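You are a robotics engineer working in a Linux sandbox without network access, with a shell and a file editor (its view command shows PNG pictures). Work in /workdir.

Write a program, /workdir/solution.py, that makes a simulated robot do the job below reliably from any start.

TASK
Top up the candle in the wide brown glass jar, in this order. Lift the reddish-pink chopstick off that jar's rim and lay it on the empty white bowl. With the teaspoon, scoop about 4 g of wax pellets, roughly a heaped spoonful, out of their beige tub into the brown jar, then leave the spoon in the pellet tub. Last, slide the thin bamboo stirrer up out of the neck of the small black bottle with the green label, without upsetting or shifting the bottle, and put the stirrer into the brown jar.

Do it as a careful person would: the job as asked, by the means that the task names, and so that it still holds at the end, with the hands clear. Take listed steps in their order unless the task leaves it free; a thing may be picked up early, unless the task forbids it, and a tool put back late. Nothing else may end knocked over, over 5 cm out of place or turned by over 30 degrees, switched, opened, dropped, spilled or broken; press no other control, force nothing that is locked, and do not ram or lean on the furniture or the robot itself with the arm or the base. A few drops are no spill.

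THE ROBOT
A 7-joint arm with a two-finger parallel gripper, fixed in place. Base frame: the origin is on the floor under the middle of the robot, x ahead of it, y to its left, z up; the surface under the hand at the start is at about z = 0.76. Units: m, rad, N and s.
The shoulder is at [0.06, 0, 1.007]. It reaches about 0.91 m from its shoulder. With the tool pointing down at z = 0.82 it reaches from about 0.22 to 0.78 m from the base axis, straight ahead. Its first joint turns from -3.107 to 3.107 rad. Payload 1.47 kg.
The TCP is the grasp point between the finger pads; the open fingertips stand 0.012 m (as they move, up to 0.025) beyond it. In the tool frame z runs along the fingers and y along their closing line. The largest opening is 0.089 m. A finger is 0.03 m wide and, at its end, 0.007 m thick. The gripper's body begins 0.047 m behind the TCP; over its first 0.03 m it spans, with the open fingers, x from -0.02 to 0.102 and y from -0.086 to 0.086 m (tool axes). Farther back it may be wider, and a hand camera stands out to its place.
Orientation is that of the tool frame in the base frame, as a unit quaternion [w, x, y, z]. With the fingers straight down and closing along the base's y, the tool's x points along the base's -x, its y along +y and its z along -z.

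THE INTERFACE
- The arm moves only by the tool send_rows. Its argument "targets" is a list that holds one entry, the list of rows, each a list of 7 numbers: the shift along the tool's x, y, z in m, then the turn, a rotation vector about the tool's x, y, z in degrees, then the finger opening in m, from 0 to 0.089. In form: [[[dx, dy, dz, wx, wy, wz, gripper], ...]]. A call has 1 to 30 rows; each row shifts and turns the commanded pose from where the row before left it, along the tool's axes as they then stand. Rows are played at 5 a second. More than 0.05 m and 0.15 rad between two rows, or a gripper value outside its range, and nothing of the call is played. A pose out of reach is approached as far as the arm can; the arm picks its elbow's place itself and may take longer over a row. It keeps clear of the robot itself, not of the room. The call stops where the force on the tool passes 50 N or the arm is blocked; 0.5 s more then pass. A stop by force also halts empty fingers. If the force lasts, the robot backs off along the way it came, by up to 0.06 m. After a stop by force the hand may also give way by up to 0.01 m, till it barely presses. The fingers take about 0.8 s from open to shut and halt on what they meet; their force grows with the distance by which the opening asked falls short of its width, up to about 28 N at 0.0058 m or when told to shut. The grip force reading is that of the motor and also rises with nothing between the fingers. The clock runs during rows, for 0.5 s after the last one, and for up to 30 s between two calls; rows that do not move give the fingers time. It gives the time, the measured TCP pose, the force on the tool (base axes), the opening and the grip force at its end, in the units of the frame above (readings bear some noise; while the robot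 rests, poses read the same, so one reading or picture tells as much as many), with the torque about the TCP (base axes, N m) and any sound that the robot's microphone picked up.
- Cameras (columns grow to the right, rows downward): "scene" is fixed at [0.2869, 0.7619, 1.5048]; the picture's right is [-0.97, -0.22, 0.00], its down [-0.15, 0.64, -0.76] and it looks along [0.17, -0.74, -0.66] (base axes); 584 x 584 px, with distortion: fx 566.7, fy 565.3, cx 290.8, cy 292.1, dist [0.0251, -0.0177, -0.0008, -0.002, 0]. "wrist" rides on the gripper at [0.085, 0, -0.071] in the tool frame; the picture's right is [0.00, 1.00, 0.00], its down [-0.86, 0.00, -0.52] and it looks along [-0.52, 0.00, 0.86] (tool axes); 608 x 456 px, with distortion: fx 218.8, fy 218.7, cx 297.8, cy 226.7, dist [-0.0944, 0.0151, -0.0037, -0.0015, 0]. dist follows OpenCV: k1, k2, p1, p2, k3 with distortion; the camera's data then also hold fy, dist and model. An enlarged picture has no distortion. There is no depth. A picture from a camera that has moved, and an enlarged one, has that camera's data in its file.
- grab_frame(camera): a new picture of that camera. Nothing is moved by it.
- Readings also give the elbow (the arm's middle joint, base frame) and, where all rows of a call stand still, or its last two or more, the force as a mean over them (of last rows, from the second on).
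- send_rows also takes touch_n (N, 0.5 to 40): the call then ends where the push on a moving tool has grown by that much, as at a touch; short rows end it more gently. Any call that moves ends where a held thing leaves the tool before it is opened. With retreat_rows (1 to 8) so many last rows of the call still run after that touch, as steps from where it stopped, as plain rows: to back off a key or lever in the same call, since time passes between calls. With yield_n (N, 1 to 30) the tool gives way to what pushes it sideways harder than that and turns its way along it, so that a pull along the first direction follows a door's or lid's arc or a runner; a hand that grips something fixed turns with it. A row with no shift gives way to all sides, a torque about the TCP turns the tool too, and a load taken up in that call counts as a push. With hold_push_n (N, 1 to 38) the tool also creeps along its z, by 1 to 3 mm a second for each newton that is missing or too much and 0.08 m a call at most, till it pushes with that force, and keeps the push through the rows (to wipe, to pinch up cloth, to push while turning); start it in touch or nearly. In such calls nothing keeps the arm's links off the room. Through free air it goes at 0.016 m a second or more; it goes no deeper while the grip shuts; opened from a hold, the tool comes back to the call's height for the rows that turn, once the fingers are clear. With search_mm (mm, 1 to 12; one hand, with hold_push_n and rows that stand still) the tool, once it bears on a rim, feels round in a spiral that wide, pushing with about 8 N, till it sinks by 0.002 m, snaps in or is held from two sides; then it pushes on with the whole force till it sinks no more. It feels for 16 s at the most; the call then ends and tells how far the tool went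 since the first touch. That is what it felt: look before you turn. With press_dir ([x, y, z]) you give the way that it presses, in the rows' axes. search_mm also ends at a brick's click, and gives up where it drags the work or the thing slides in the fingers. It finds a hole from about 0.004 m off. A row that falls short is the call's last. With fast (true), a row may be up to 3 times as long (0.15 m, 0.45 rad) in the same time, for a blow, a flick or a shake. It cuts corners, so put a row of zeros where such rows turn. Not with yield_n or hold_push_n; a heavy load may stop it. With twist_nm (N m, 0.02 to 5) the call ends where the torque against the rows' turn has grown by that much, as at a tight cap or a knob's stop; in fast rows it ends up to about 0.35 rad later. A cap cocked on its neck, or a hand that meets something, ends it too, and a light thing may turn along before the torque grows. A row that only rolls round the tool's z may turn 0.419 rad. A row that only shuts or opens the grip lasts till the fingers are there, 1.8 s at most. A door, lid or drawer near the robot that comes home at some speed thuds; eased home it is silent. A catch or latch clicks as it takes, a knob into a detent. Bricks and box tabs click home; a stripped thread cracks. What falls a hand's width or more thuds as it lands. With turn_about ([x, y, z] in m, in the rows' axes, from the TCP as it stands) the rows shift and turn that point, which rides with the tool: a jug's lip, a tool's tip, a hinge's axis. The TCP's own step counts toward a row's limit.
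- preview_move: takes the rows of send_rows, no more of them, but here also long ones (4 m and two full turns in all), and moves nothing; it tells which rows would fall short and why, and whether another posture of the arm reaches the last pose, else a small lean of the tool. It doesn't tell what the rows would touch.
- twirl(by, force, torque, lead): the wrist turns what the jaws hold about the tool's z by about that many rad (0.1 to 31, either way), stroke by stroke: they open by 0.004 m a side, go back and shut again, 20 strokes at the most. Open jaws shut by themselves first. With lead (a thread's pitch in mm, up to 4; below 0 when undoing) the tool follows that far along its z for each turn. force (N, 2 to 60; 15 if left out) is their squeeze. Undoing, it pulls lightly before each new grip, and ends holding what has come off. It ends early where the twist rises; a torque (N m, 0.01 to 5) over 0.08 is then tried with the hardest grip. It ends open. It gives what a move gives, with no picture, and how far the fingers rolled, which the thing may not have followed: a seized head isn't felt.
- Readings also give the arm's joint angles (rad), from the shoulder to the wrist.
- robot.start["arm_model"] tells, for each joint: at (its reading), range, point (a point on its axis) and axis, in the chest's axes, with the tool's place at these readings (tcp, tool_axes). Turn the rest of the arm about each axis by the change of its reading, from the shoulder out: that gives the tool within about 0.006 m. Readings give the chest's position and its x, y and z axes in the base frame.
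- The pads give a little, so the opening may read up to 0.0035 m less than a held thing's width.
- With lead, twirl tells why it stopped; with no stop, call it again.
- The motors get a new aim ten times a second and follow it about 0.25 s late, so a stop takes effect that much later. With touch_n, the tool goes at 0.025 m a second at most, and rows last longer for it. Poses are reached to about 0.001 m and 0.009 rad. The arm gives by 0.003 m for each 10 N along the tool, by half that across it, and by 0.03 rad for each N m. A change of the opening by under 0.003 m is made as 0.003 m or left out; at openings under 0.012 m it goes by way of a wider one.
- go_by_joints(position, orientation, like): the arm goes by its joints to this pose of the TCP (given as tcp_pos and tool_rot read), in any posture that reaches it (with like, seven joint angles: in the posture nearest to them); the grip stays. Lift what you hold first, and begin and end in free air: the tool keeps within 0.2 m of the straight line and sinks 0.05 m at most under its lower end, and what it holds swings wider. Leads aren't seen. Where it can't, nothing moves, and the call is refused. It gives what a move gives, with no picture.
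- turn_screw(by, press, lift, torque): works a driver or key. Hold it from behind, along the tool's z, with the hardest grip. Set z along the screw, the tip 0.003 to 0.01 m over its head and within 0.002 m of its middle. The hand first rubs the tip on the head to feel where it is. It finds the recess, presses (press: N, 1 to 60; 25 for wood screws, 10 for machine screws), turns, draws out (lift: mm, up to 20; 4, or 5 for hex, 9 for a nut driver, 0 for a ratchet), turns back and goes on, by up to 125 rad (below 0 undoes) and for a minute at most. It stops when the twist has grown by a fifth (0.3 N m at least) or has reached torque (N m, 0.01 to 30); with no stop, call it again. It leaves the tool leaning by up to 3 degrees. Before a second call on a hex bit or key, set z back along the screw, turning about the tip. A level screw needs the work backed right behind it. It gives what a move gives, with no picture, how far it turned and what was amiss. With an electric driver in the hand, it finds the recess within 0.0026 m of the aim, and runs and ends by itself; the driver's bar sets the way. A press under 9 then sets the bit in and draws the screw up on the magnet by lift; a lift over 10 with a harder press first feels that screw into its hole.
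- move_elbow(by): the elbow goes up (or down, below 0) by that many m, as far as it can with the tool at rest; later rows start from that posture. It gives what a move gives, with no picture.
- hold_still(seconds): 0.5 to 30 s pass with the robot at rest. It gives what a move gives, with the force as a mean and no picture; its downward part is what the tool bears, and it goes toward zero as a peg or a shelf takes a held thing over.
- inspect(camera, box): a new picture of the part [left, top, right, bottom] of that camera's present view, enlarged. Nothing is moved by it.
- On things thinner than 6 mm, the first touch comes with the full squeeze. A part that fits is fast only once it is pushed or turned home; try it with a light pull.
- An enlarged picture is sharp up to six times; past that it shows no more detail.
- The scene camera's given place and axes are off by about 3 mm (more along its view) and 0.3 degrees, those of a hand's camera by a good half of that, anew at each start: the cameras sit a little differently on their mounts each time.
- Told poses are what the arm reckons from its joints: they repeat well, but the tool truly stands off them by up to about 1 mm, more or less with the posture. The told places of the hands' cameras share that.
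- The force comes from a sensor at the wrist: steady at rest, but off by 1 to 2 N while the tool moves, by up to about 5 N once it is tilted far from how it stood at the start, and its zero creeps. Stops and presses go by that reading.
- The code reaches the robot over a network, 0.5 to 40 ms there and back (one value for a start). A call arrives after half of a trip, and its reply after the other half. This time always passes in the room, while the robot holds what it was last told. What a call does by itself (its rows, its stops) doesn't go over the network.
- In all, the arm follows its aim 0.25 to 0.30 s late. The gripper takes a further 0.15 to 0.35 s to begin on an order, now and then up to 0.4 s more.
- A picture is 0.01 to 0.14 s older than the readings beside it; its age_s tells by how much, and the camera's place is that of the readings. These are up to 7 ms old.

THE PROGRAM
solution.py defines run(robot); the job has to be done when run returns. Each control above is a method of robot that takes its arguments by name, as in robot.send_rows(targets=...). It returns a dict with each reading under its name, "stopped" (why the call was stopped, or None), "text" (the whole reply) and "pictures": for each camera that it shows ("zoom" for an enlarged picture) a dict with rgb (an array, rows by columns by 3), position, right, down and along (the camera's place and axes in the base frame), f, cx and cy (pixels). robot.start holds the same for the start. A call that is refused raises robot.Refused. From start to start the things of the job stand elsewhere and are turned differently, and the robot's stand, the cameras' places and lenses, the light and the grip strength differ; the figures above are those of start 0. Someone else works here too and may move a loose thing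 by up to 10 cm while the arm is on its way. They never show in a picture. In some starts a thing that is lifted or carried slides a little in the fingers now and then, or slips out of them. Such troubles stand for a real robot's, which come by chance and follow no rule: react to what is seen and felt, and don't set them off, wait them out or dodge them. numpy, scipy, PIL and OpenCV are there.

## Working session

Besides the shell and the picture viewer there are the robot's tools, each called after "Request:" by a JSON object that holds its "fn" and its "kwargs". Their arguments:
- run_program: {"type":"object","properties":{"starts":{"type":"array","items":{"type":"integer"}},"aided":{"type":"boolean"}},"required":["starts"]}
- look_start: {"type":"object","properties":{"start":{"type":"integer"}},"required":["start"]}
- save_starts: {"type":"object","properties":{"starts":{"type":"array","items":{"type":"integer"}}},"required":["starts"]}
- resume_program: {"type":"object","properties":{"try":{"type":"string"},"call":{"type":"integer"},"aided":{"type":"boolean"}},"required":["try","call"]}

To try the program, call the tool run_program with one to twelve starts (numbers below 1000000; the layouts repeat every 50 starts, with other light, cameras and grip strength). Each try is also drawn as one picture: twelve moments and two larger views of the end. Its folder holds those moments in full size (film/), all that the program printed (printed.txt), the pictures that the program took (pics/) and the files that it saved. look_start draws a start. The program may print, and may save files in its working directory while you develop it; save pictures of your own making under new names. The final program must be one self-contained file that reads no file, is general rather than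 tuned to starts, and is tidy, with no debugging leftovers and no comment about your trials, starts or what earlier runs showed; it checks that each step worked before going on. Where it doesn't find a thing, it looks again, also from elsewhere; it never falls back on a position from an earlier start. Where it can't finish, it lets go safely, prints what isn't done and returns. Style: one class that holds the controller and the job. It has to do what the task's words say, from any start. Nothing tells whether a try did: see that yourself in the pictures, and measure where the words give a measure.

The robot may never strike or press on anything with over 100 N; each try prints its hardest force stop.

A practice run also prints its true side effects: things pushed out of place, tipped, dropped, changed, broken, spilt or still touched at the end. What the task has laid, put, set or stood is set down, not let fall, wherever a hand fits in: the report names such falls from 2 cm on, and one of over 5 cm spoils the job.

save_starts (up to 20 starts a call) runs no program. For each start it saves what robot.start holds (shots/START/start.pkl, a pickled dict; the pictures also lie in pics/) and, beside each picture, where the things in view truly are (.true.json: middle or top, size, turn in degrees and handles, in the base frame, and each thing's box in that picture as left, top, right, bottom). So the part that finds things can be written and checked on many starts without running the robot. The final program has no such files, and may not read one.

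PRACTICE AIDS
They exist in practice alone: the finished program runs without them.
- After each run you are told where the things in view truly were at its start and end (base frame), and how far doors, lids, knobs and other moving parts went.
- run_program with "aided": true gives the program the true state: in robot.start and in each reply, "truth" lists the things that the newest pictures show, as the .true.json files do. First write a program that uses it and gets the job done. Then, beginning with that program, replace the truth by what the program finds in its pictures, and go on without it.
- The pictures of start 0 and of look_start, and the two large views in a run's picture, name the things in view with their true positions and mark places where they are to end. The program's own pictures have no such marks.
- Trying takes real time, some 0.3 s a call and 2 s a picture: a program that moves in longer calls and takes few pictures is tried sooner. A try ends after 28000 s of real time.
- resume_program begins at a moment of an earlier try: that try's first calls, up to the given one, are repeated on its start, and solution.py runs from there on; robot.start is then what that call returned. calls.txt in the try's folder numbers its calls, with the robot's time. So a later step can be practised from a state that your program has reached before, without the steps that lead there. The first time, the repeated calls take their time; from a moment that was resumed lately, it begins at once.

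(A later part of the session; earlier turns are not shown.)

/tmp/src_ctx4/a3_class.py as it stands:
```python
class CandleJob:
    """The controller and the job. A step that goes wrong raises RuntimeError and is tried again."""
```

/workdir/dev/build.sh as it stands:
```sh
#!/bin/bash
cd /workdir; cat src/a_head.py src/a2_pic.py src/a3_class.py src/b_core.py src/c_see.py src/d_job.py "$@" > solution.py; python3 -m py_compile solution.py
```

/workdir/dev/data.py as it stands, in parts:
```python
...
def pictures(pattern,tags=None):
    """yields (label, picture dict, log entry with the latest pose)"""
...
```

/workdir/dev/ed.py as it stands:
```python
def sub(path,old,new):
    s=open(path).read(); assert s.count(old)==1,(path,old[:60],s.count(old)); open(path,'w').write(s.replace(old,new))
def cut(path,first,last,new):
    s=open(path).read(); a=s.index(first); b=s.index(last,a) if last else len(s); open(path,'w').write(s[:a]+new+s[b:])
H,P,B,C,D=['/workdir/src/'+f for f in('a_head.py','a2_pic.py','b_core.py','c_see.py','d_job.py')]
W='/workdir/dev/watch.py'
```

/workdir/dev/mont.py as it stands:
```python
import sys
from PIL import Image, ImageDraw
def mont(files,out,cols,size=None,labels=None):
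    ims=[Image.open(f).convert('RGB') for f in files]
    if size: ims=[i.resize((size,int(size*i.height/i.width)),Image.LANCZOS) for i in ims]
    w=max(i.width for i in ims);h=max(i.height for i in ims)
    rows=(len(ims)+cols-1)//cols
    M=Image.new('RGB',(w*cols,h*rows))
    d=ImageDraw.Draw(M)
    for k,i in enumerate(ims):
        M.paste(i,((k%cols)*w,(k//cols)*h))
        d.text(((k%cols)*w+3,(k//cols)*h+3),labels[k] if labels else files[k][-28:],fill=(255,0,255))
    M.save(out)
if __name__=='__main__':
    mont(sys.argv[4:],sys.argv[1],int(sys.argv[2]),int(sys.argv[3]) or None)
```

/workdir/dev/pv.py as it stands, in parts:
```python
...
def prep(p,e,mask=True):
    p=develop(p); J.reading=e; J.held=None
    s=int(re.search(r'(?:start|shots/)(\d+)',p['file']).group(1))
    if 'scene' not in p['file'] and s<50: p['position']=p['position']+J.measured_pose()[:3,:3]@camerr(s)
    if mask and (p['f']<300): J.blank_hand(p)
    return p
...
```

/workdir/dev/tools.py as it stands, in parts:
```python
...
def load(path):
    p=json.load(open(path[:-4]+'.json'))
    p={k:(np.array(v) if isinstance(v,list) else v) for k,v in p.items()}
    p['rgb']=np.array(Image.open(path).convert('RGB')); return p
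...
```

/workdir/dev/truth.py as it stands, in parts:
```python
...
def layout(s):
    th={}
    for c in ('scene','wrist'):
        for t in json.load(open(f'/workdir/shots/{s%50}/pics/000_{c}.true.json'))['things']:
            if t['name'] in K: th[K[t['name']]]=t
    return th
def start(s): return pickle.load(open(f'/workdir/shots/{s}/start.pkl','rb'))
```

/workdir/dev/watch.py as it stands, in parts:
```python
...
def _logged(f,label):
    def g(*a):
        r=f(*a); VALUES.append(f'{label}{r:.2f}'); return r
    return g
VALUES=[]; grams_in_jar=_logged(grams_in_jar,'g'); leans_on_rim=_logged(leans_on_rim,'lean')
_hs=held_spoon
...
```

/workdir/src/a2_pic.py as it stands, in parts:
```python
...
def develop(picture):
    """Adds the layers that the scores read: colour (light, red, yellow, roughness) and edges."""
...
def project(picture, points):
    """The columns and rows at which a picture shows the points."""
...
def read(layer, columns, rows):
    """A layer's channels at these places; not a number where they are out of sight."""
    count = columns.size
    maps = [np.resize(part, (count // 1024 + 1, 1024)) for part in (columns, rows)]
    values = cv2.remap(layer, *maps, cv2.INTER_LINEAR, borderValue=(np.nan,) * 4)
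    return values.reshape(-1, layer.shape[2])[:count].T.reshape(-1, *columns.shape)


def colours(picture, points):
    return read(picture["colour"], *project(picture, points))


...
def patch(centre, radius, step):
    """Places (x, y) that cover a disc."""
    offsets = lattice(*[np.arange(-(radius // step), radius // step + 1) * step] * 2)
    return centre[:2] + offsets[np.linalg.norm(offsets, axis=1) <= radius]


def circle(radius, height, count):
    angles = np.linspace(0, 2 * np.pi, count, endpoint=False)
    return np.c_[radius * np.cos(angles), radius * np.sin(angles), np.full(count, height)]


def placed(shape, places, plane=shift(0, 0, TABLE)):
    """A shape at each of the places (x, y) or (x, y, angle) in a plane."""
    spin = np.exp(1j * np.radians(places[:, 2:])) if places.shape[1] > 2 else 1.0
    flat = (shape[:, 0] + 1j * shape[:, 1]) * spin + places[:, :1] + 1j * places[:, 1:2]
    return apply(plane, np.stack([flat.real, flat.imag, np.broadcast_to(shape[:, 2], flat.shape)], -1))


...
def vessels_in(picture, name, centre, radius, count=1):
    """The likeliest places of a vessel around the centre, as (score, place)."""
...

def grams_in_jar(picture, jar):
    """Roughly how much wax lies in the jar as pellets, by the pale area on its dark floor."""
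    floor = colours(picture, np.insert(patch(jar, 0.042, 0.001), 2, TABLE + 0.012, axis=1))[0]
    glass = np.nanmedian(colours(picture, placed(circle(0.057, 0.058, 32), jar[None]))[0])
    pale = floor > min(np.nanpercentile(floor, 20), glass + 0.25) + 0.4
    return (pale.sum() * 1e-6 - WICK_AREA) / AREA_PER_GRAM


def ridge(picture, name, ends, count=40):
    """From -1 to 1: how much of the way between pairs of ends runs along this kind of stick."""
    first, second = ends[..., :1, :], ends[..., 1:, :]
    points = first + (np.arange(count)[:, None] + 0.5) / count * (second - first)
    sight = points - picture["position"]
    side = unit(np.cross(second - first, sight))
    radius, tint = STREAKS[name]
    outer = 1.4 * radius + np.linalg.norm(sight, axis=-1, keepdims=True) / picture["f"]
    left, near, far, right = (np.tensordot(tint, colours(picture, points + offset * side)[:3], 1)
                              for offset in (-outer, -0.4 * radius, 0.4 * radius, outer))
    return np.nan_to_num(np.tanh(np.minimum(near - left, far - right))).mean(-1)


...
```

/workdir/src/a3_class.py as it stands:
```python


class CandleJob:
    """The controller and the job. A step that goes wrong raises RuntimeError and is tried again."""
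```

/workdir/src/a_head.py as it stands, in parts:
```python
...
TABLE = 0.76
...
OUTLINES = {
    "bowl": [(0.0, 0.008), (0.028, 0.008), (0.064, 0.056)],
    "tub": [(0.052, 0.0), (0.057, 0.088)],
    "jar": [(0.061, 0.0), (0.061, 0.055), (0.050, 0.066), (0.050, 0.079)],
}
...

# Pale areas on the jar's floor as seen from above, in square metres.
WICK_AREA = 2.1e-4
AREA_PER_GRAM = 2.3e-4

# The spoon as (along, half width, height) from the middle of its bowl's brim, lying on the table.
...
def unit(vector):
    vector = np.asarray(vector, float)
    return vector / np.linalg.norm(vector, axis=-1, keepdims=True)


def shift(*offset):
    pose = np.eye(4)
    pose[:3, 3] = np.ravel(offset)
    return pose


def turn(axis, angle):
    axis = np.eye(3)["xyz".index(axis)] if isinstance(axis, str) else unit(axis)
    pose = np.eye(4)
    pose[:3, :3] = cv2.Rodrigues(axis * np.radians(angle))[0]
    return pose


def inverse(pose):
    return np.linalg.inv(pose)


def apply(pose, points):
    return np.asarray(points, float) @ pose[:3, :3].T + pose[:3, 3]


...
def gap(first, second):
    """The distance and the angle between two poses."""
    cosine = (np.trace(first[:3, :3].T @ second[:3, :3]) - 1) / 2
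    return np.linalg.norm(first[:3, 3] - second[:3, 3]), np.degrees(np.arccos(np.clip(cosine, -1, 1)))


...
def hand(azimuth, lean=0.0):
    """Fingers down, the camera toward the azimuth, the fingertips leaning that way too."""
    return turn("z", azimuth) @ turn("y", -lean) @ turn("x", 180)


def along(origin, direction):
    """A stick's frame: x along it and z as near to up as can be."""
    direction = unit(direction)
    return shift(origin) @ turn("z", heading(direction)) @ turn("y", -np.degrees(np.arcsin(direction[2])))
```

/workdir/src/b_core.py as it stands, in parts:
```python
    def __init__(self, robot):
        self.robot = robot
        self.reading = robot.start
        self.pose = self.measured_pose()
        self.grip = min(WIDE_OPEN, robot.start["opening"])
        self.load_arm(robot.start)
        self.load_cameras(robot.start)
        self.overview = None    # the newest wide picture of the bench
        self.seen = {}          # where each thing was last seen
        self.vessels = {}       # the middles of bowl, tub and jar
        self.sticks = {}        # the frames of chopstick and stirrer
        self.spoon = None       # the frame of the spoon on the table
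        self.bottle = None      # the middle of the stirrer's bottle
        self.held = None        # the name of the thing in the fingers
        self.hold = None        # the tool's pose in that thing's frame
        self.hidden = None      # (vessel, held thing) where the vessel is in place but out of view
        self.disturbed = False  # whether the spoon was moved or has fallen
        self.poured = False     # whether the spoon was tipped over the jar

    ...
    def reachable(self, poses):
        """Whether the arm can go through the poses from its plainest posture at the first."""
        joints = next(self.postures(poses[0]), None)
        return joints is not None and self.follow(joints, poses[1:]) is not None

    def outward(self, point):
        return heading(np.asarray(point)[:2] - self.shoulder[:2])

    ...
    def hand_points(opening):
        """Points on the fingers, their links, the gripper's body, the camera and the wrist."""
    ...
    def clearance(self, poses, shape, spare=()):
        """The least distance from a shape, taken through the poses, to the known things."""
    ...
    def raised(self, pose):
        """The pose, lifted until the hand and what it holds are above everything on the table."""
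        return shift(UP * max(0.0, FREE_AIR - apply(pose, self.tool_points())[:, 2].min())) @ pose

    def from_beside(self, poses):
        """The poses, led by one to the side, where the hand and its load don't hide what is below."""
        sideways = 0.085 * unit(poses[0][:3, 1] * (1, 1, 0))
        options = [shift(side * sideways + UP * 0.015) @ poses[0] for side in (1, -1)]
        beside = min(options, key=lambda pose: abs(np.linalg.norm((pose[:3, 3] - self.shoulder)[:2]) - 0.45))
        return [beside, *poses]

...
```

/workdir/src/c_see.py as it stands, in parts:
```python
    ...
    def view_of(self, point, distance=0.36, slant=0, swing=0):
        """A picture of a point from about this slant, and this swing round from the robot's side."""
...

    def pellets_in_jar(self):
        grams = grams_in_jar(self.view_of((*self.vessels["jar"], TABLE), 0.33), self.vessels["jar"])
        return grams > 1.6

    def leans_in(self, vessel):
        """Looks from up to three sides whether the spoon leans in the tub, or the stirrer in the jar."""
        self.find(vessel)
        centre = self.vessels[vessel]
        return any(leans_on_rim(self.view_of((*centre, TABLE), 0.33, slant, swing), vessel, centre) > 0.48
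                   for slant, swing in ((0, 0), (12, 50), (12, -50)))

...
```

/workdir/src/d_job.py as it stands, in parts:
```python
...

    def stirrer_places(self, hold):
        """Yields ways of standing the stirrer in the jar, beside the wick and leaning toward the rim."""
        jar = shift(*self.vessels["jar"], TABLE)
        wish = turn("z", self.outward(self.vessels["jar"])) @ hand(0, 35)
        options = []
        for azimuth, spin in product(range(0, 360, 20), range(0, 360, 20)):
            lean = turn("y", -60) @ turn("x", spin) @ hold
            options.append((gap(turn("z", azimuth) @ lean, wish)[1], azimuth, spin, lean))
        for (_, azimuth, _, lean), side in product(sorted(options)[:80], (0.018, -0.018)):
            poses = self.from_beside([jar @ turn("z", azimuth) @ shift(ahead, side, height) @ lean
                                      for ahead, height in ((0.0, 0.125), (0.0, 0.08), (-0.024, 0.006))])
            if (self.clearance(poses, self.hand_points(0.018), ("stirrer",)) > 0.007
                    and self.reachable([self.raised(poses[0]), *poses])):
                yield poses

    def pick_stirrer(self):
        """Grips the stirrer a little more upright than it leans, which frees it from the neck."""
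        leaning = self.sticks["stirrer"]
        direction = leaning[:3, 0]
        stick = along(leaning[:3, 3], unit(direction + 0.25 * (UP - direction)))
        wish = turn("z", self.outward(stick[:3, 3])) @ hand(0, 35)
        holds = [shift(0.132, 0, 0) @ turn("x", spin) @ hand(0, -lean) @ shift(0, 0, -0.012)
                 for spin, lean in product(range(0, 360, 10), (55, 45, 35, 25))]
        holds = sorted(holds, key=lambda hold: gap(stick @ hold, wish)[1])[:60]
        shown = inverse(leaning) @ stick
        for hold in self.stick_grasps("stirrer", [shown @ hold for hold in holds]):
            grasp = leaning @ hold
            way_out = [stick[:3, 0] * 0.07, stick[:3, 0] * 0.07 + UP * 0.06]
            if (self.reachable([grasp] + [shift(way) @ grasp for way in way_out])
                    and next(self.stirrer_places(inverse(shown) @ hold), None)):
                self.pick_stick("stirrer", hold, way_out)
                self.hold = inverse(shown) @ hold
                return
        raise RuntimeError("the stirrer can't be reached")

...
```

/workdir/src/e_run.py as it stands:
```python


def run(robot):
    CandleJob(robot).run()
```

```bash
cd /workdir/dev; cat > ends.py <<'E'
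# montage of the last wrist picture (jar crop) and the last scene frame of unaided runs
from pv import *
from mont import mont
import glob,json
F=[];L=[];G=[]
for d in sorted(glob.glob(f'/workdir/runs/{sys.argv[1]}_*')):
    f=sorted(glob.glob(d+'/pics/*_wrist.png'))[-1]; im=cv2.imread(f); p=json.load(open(f[:-4]+'.json')); p['rgb']=im[...,::-1].copy(); p=develop(p)
    c=p['position']+np.array([0,0,-0.3]); v,c=vessels_in(p,'jar',c,0.15)[0]
    u,w=project(p,np.r_[c,TABLE+.04][None]); u,w=int(u[0]),int(w[0]); o=f'/tmp/e{len(F)}.png'
    cv2.imwrite(o,np.clip(im[max(0,w-72):w+72,u-72:u+72]*1.4,0,255).astype(np.uint8)); F.append(o); L.append(d[-9:])
    G.append(sorted(glob.glob(d+'/film/*.png'))[-1])
mont(F,'/workdir/dev/m1.png',4,380,L); mont(G,'/workdir/dev/m2.png',4,390,L)
E
OMP_NUM_THREADS=1 python3 ends.py 025
```

```text
(no output)
```

View /workdir/dev/m1.png

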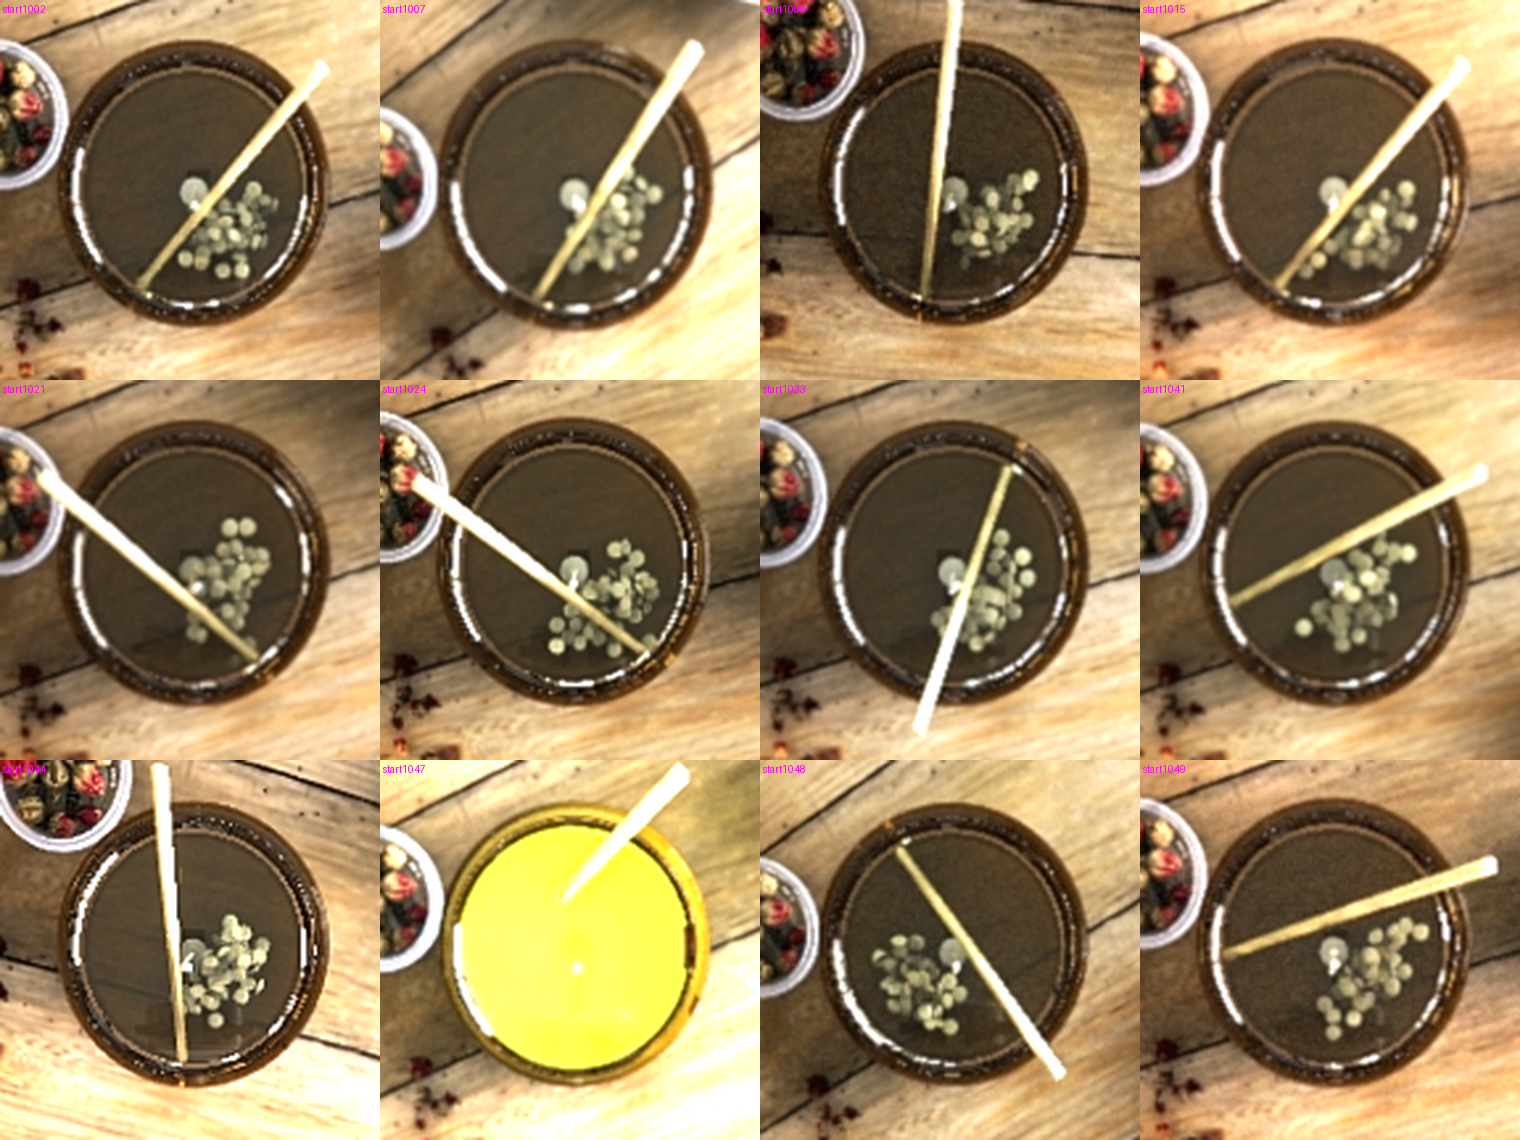

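View /workdir/dev/m2.png

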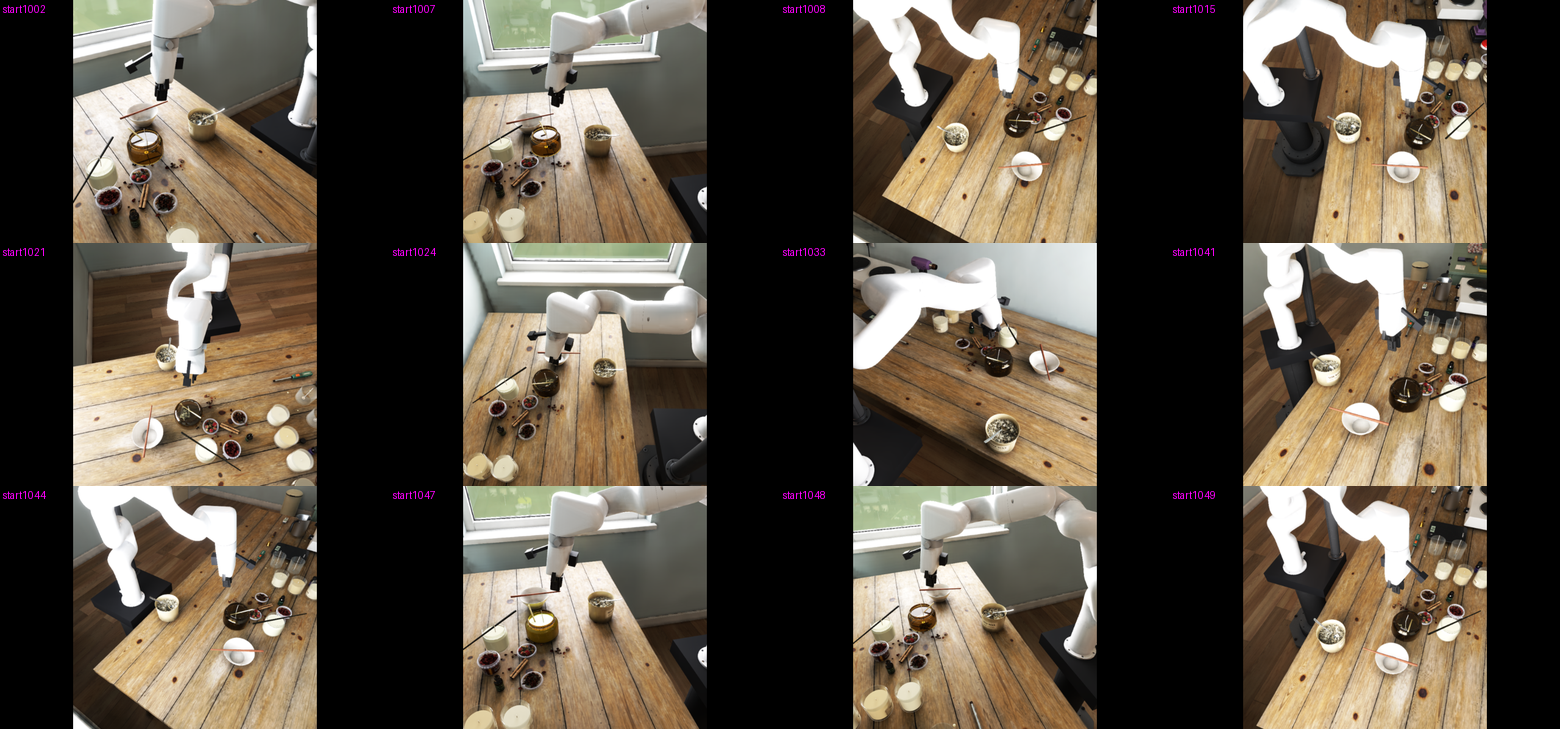

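```bash
cd /workdir; R=runs/025_start1047; ls $R/pics/*.png | tail -14 | xargs -n1 basename | tr '\n' ' '; tail -22 $R/calls.txt | tr '\n' ';'; python3 dev/mont.py dev/m1.png 4 390 $(ls $R/pics/*.png | tail -16 | sed -n '1p;2p;3p;8p;14p;15p;16p') $R/film/10_176s.png
cd dev; cat > p33.py <<'E'
from pv import *
out={}
for lab,p,e in pictures('0[12][0-9]*',['leans jar','grams','find jar']):
    if int(lab[:3])<19 or 'jar' not in e['truth']: continue
    t=e['truth']; c=np.array(t['jar']['centre'][:2]); q=develop(p)
    if np.linalg.norm(q['position'][:2]-c)>0.1: continue
    l=np.nanmedian(colours(q,placed(circle(0.03,0.06,24),c[None])),axis=-1).ravel()
    run=lab.split(':')[0]; out.setdefault(run,[]).append('Y' if l[0]>4.6 and l[2]>0.6 else '.')
    if e['tag']=='leans jar': out[run+'s']=(round(np.linalg.norm(np.array(t['stirrer']['centre'][:2])-c)*1000),t['stirrer']['centre'][2],t['stirrer']['tilt'])
for k,v in out.items():
    if k[-1]!='s': print(k[:3],k[9:],''.join(v),out.get(k+'s'),end=' | ')
E
OMP_NUM_THREADS=1 python3 p33.py
```

```text
107_wrist.png 108_wrist.png 118_wrist.png 120_wrist.png 122_wrist.png 124_wrist.png 127_wrist.png 129_wrist.png 131_wrist.png 137_wrist.png 139_wrist.png 147_wrist.png 158_wrist.png 160_wrist.png 111 170.2 s send_rows;112 170.2 s grab_frame;113 172.4 s send_rows;114 172.4 s grab_frame;115 174.8 s send_rows;116 176.3 s send_rows;117 180.4 s send_rows;118 181.8 s send_rows;119 181.8 s preview_move;120 184.9 s send_rows;121 184.9 s grab_frame;122 187.1 s send_rows;123 189.4 s send_rows;124 193.9 s send_rows;125 195.5 s send_rows;126 196.5 s hold_still;127 198.6 s send_rows;128 199.7 s send_rows;129 201.1 s go_by_joints;130 201.1 s grab_frame;131 202.1 s go_by_joints;132 202.1 s grab_frame;019 14 ...... (12, 0.812, 47) | 019 18 ........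 (13, 0.812, 47) | 019 19 .......YY (11, 0.813, 120) | 019 20 .....YY (13, 0.814, 96) | 019 21 ......... (12, 0.812, 120) | 019 22 ...... (12, 0.812, 80) | 019 23 ...... (14, 0.812, 48) | 019 24 ......... (8, 0.811, 70) | 020 25 ....YY (11, 0.812, 117) | 020 26 ....... (13, 0.812, 136) | 020 27 ...... (10, 0.811, 37) | 020 28 ....... (10, 0.812, 72) | 020 29 ... None | 020 30 ...... (12, 0.812, 92) | 020 31 ...... (9, 0.811, 117) | 020 32 ...... (12, 0.812, 51) | 021 29 ...... (13, 0.812, 142) | 021 33 ...... (9, 0.811, 67) | 021 34 ...... (12, 0.812, 54) | 021 35 ...... (12, 0.812, 71) | 021 36 .....YY (11, 0.812, 117) | 021 37 ...... (7, 0.811, 47) | 021 38 ...... (5, 0.811, 38) | 021 39 ...... (8, 0.811, 37) | 021 40 ...... (9, 0.811, 38) | 022 41 ........................... (171, 0.762, 116) | 022 42 ............ (11, 0.812, 126) | 022 43 ......................... (143, 0.772, 74) | 022 44 ....... None | 023 44 ......................... (269, 0.838, 79) | 023 45 .............................. (94, 0.762, 180) | 023 46 ............ (11, 0.812, 60) | 024 29 . None | 024 30 . None | 024 36 . None | 024 47 . None | 024 48 . None | 024 49 . None | 
```

View /workdir/dev/m1.png

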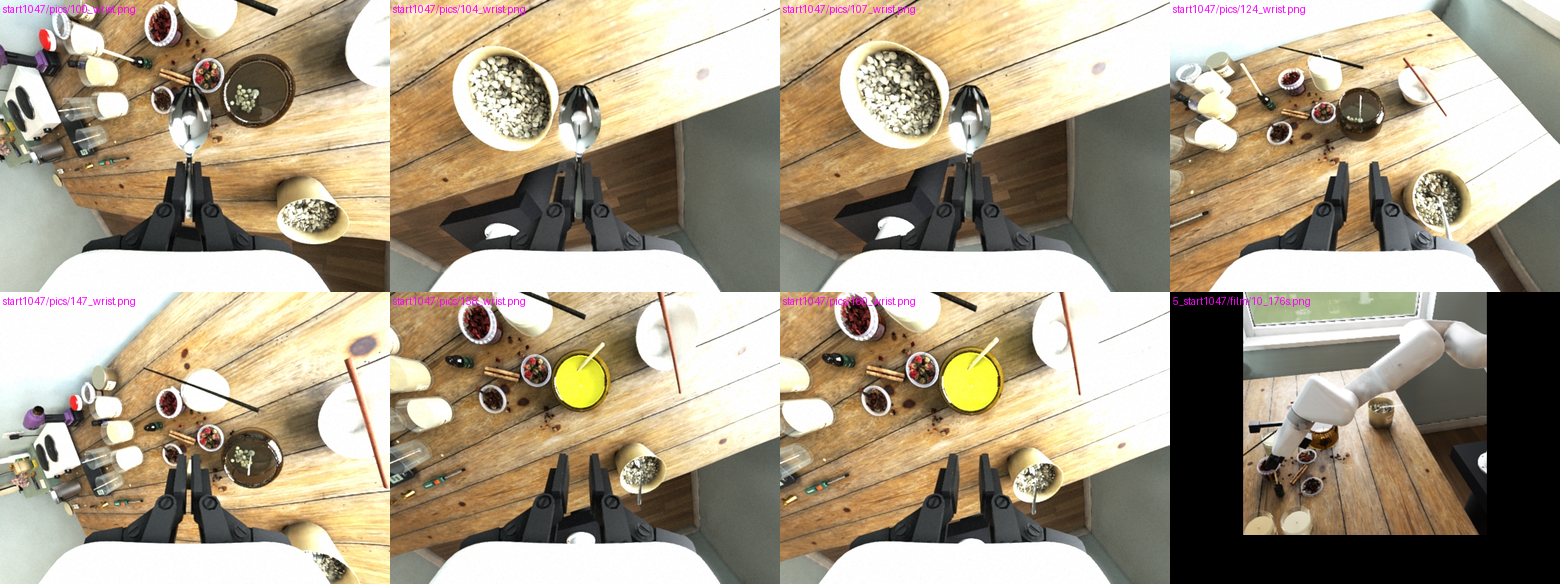

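```bash
cd /workdir/dev; cat > p34.py <<'E'
from pv import *
import glob,json
Y={'019_start19','019_start20','020_start25','021_start36'}
for d in sorted(glob.glob('/workdir/runs/019*')+glob.glob('/workdir/runs/02[01]*')):
    E=[json.loads(l) for l in open(d+'/log.jsonl')]; E=[e for e in E if e['held']=='stirrer' and e['tcp_pos']]
    if not E: continue
    A=[json.loads(l) for l in open(d+'/log.jsonl')]; jar=np.array(A[-1]['truth']['jar']['centre']); j0=np.array(E[0]['truth']['jar']['centre'])
    last=E[-1]; k=[e for e in E[-3:] if e['stopped']]; st=last['truth']['stirrer']
    R=Rotation.from_quat(np.roll(last['tool_rot'],-1)).as_matrix()
    print('Y' if d[-11:] in Y else '.',d[-2:],'stops',len(k),'tcpz',last['tcp_pos'][2],'F',np.round(last['contact_force'],1),'mid',np.round((np.array(st['centre'])-jar)*1000),'jar',np.round((jar-j0)*1000),'t',round(last['time_s']-E[-3]['time_s'],1))
E
OMP_NUM_THREADS=1 python3 p34.py
```

```text
. 14 stops 0 tcpz 0.8885 F [ 1.5 -0.3  1. ] mid [14. 17. 14.] jar [0. 0. 0.] t 7.2
. 18 stops 0 tcpz 0.8901 F [-0.2 -0.3  0.3] mid [15. 20. 15.] jar [0. 0. 0.] t 7.3
Y 19 stops 0 tcpz 0.8912 F [0.1 0.1 0.4] mid [ 1. 24. 21.] jar [0. 0. 0.] t 7.1
Y 20 stops 0 tcpz 0.8913 F [ 0.5 -0.1  1.9] mid [-15. -15.  15.] jar [0. 0. 0.] t 7.3
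. 21 stops 0 tcpz 0.8909 F [-1.3 -0.6 -0.1] mid [-1. 23. 15.] jar [0. 0. 0.] t 7.1
. 22 stops 0 tcpz 0.8896 F [ 0.5 -0.9  0.1] mid [ 20. -13.  14.] jar [0. 0. 0.] t 7.2
. 23 stops 0 tcpz 0.8906 F [-0.1  0.2 -0.6] mid [13. 17. 15.] jar [0. 0. 0.] t 7.3
. 24 stops 0 tcpz 0.8896 F [-0.3 -0.4  0.6] mid [ 18. -12.  15.] jar [0. 0. 0.] t 7.3
Y 25 stops 0 tcpz 0.8888 F [-0.6  1.7 -1.1] mid [-24.  -6.  15.] jar [0. 0. 0.] t 7.1
. 26 stops 0 tcpz 0.8886 F [0.9 0.2 0.2] mid [-22.  -4.  14.] jar [0. 0. 0.] t 6.9
. 27 stops 0 tcpz 0.8893 F [-0.1 -0.7  1.3] mid [21. -3. 14.] jar [0. 0. 0.] t 6.9
. 28 stops 0 tcpz 0.8871 F [-0.7 -0.4  1.7] mid [ -6. -23.  14.] jar [0. 0. 0.] t 7.3
. 30 stops 0 tcpz 0.8858 F [-2.4  1.   3.2] mid [-14. -18.  14.] jar [0. 0. 0.] t 6.9
. 31 stops 0 tcpz 0.8912 F [ 0.9 -0.9  0.2] mid [-15.  17.  15.] jar [0. 0. 0.] t 7.2
. 32 stops 0 tcpz 0.891 F [-0.1 -0.2  0.1] mid [ 21. -11.  15.] jar [0. 0. 0.] t 7.1
. 29 stops 0 tcpz 0.889 F [ 0.5 -0.3  0. ] mid [-10.  20.  14.] jar [0. 0. 0.] t 6.8
. 33 stops 0 tcpz 0.8906 F [-0.7  0.   0.4] mid [ 17. -14.  15.] jar [0. 0. 0.] t 7.1
. 34 stops 0 tcpz 0.8903 F [ 0.4 -0.1  0.3] mid [ 19. -12.  15.] jar [0. 0. 0.] t 7.1
. 35 stops 0 tcpz 0.8902 F [ 0.1  0.  -0.1] mid [ 17. -14.  15.] jar [0. 0. 0.] t 6.9
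Y 36 stops 0 tcpz 0.891 F [-0.4  0.1  0.9] mid [ 5. 21. 14.] jar [0. 0. 0.] t 7.2
. 37 stops 0 tcpz 0.8882 F [ 0.9 -1.1  1.9] mid [  5. -20.  15.] jar [0. 0. 0.] t 6.9
. 38 stops 0 tcpz 0.8891 F [1.4 0.1 0.6] mid [20.  9. 14.] jar [0. 0. 0.] t 6.9
. 39 stops 0 tcpz 0.8894 F [0.1 0.3 1.2] mid [15. 17. 14.] jar [0. 0. 0.] t 6.9
. 40 stops 0 tcpz 0.8893 F [ 0.   0.3 -0.8] mid [17. 13. 15.] jar [0. 0. 0.] t 7.1
```

```bash
cd /workdir; python3 - <<'E'
import json
for d in('020_start25','020_start26'):
    A=[json.loads(l) for l in open(f'runs/{d}/log.jsonl')]; print(A[-1]['truth']['jar']); 
print(A[-1]['truth']['tub'])
E
cd dev; cat > p35.py <<'E'
from pv import *
from mont import mont
import glob,json
F=[];L=[]
for d in ['019_start19','019_start20','020_start25','021_start36','020_start26','020_start28','020_start30','021_start37','019_start21','021_start29']:
    A=[json.loads(l) for l in open(f'/workdir/runs/{d}/log.jsonl')]
    lab,p,e=[x for x in pictures(d,['find jar']) if x[2]['held'] is None and x[2]['truth']['stirrer']['centre'][2]>0.83][-1]
    H=[a for a in A if a['held']=='stirrer' and a['tcp_pos']][-3:]; q=prep(p,e,False); c=np.array(e['truth']['jar']['centre'][:2])
    im=np.clip(p['rgb'][...,::-1]*1.5,0,255).astype(np.uint8); u,w=project(q,np.r_[c,TABLE+.012][None]); u,w=int(u[0]),int(w[0])
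    im=cv2.resize(im[w-45:w+45,u-45:u+45],None,fx=4,fy=4,interpolation=cv2.INTER_CUBIC)
    last=H[-1]; R=Rotation.from_quat(np.roll(last['tool_rot'],-1)).as_matrix(); g=np.array(last['tcp_pos'])+0.012*R[:,2]
    m=np.array(last['truth']['stirrer']['centre']); foot=m-unit(g-m)*0.075
    a,b=project(q,np.array([foot,np.r_[m[:2],foot[2]]])); P=[(int((x-u+45.5)*4),int((y-w+45.5)*4)) for x,y in zip(a,b)]
    cv2.line(im,P[0],P[1],(255,0,0),1); cv2.circle(im,P[0],7,(0,0,255),2)
    f=f'/tmp/y{len(F)}.png'; cv2.imwrite(f,im); F.append(f); L.append(('YELLOW ' if len(F)<5 else '')+d+f' z{foot[2]:.3f}')
mont(F,'/workdir/dev/m1.png',5,310,L)
E
OMP_NUM_THREADS=1 python3 p35.py
```

```text
{'name': 'amber candle jar', 'centre': [0.257, 0.709, 0.817], 'size': [0.124, 0.123, 0.113], 'yaw': 0.0, 'tilt': 0, 'foot_top_z': [0.76, 0.873]}
{'name': 'amber candle jar', 'centre': [0.307, 0.709, 0.817], 'size': [0.124, 0.123, 0.113], 'yaw': 0.0, 'tilt': 0, 'foot_top_z': [0.76, 0.873]}
{'name': 'wax pellet tub', 'centre': [0.496, 0.436, 0.804], 'size': [0.114, 0.114, 0.088], 'yaw': -158.0, 'tilt': 0, 'foot_top_z': [0.76, 0.848]}
```

View /workdir/dev/m1.png

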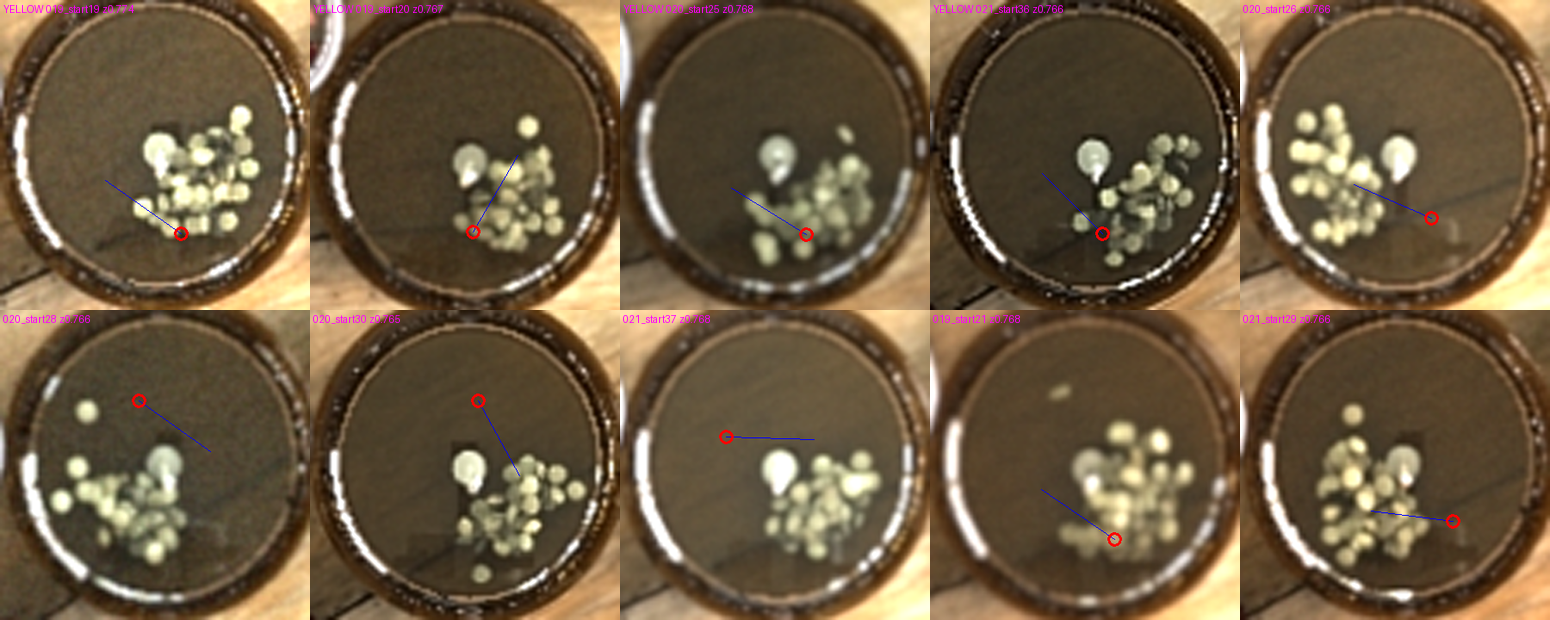

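```bash
cd /workdir
python3 - <<'E'
exec(open('dev/ed.py').read())
cut(P,'def grams_in_jar(','def ridge(','''def pale_places(picture, jar):
    """What the pellets and the wick cover of the jar's dark floor, as places 1 mm apart from its middle."""
    places = patch(np.zeros(2), 0.042, 0.001)
    floor = colours(picture, np.insert(jar + places, 2, TABLE + 0.012, axis=1))[0]
    glass = np.nanmedian(colours(picture, placed(circle(0.057, 0.058, 32), jar[None]))[0])
    return places[floor > min(np.nanpercentile(floor, 20), glass + 0.25) + 0.4]


''')
sub(H,'''# Pale areas on the jar's floor as seen from above, in square metres.
WICK_AREA = 2.1e-4
AREA_PER_GRAM = 2.3e-4
''','''# Pale areas on the jar's floor as seen from above, in square millimetres.
WICK_AREA = 210
AREA_PER_GRAM = 230
''')
cut(C,'    def pellets_in_jar(self):','    def leans_in(','''    def pellets_in_jar(self):
        """Tells whether a spoonful has arrived; the area gives its weight only roughly."""
        self.pile = pale_places(self.view_of((*self.vessels["jar"], TABLE), 0.33), self.vessels["jar"])
        return (len(self.pile) - WICK_AREA) / AREA_PER_GRAM > 1.6

''')
sub(B,'''        self.held = None        # the name''','''        self.pile = None        # the places in the jar that pellets cover
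        self.held = None        # the name''')
cut(D,'    def stirrer_places(self, hold):','    def pick_stirrer(','''    def stirrer_places(self, hold):
        """Yields ways of standing the stirrer in the jar: beside wick and pellets, leaning toward the rim."""
        jar = shift(*self.vessels["jar"], TABLE)
        wish = turn("z", self.outward(self.vessels["jar"])) @ hand(0, 35)
        options = []
        for azimuth, side in product(range(0, 360, 20), (0.018, -0.018)):
            foot = turn("z", azimuth) @ shift(-0.024, side, 0)
            covered = np.sum(np.linalg.norm(self.pile - foot[:2, 3], axis=1) < 0.012)
            for spin in range(0, 360, 20):
                lean = turn("y", -60) @ turn("x", spin) @ hold
                options.append((gap(foot @ lean, wish)[1] + min(covered, 40), len(options), foot, lean))
        for _, _, foot, lean in sorted(options)[:200]:
            poses = self.from_beside([jar @ foot @ shift(ahead, 0, height) @ lean
                                      for ahead, height in ((0.024, 0.125), (0.024, 0.08), (0.0, 0.006))])
            if (self.clearance(poses, self.hand_points(0.018), ("stirrer",)) > 0.007
                    and self.reachable([self.raised(poses[0]), *poses])):
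                yield poses

''')
sub(W,"VALUES=[]; grams_in_jar=_logged(grams_in_jar,'g'); ","""_pp=pale_places
def pale_places(*a):
    r=_pp(*a); VALUES.append(f'g{(len(r)-WICK_AREA)/AREA_PER_GRAM:.2f}'); return r
VALUES=[]; """)
E
cd dev; cat > t10.py <<'E'
from pv import *
piles=[]
for lab,p,e in pictures('02[01]*',['grams']):
    c=np.array(e['truth']['jar']['centre'][:2]); s=int(lab.split(':')[0][9:]); j=CandleJob(type('R',(),{'start':start(s)})())
    piles.append(apply(turn('z',-j.outward(c)),np.insert(pale_places(prep(p,e,False),c),2,0,axis=1)))
R={0:[],1:[]}
for s in range(int(sys.argv[1]),50,2):
  for use in (0,1):
    j=CandleJob(type('R',(),{'start':start(s)})()); L=layout(s)
    j.vessels={k:np.array(L[k]['centre'][:2]) for k in OUTLINES}; j.bottle=np.array(L['bottle']['centre'][:2])
    t=L['stirrer']; d=turn('z',t['yaw'])[:3,:3]@[-np.cos(np.radians(79)),0,np.sin(np.radians(79))]; j.sticks['stirrer']=along(t['centre']-d*0.075,d)
    pile=apply(turn('z',j.outward(j.vessels['jar'])),piles[s%len(piles)])[:,:2]; j.pile=pile if use else pile[:0]
    j.pick_stick=lambda *a: None; j.pick_stirrer(); P=next(j.stirrer_places(j.hold)); foot=(P[-1]@inverse(j.hold))[:2,3]-j.vessels['jar']
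    pts=np.vstack([apply(q,j.hand_points(0.018)) for q in P]); far=np.linalg.norm(pts[:,:2]-j.vessels['jar'],axis=1)>0.08
    R[use].append((round(np.degrees(np.arccos(-P[-1][2,2]))),int((np.linalg.norm(pile-foot,axis=1)<0.008).sum()),round((pts[far,2].min()-TABLE)*1000)))
for u in R: print(u,*[f'{a}/{b}/{c}' for a,b,c in R[u]])
E
(OMP_NUM_THREADS=1 timeout 500 python3 t10.py 0 > /tmp/o0 2>&1 &  OMP_NUM_THREADS=1 timeout 500 python3 t10.py 1 > /tmp/o1 2>&1; wait); cat /tmp/o0 /tmp/o1
```

```text
0 5/34/183 31/0/145 31/153/145 22/62/146 5/132/183 22/99/146 36/58/130 31/0/145 31/0/145 31/137/145 22/163/159 36/112/130 38/0/138 28/1/146 17/83/155 31/0/145 12/102/162 31/0/145 31/0/145 31/81/145 31/0/145 41/59/132 27/105/144 31/0/145 27/135/144
1 56/0/117 31/0/145 12/0/175 31/0/145 12/0/175 31/0/145 45/0/128 31/0/145 31/0/145 31/0/133 22/0/159 45/0/128 38/0/138 38/0/138 58/0/115 31/0/145 31/0/145 31/0/145 31/0/145 41/0/132 31/0/145 41/0/132 27/0/151 31/0/145 58/0/115
0 28/36/146 31/84/145 31/0/145 45/180/123 41/0/132 31/0/145 41/0/132 38/0/138 31/135/133 22/73/146 12/103/162 31/0/145 38/113/138 31/74/133 31/0/145 31/135/133 31/0/145 28/36/146 31/74/145 31/0/145 41/0/132 56/0/117 31/0/145 22/30/146 41/0/132
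1 38/0/129 12/0/175 31/0/145 63/0/105 41/0/132 31/0/145 41/0/132 38/0/138 49/0/125 56/0/117 31/0/145 31/0/145 38/0/138 41/0/132 31/0/145 61/0/109 31/0/145 38/0/129 22/0/159 31/0/145 41/0/132 56/0/117 31/0/145 56/0/117 41/0/132
```

```bash
cd /workdir; python3 - <<'E'
exec(open('dev/ed.py').read())
sub(D,'''        for azimuth, side in product(range(0, 360, 20), (0.018, -0.018)):
            foot = turn("z", azimuth) @ shift(-0.024, side, 0)
''','''        for azimuth, bearing in product(range(0, 360, 20), (143, -143, 118, -118)):
            foot = turn("z", azimuth) @ shift(0.03 * turn("z", bearing)[:3, 0])
''')
sub(D,"sorted(options)[:200]","sorted(options)[:320]")
E
cd dev; (OMP_NUM_THREADS=1 timeout 500 python3 t10.py 0 > /tmp/o0 2>&1 &  OMP_NUM_THREADS=1 timeout 500 python3 t10.py 1 > /tmp/o1 2>&1; wait); grep -h "^1" /tmp/o0 /tmp/o1
```

```text
1 56/0/117 31/0/145 12/0/175 31/0/145 5/0/109 31/0/145 36/0/108 31/0/145 31/0/145 31/0/133 22/0/159 36/0/108 38/0/138 38/0/138 45/0/111 31/0/145 31/0/145 31/0/145 31/0/145 31/0/107 31/0/145 41/0/132 27/0/151 31/0/145 45/0/111
1 28/0/118 12/0/175 31/0/145 45/0/111 41/0/132 31/0/145 41/0/132 38/0/138 49/0/125 41/0/109 31/0/145 31/0/145 38/0/138 49/0/118 31/0/145 61/0/109 31/0/145 28/0/118 22/0/159 31/0/145 41/0/132 56/0/117 31/0/145 31/0/107 41/0/132
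```

```bash
cd /workdir; dev/build.sh src/e_run.py; python3 dev/lint.py; cp solution.py dev/final_2.py
```

```text
unused ['__init__']
never read set() undefined attr set()
undefined set()
lines 1415 long [] trailing []
blank [] [74, 141]
```

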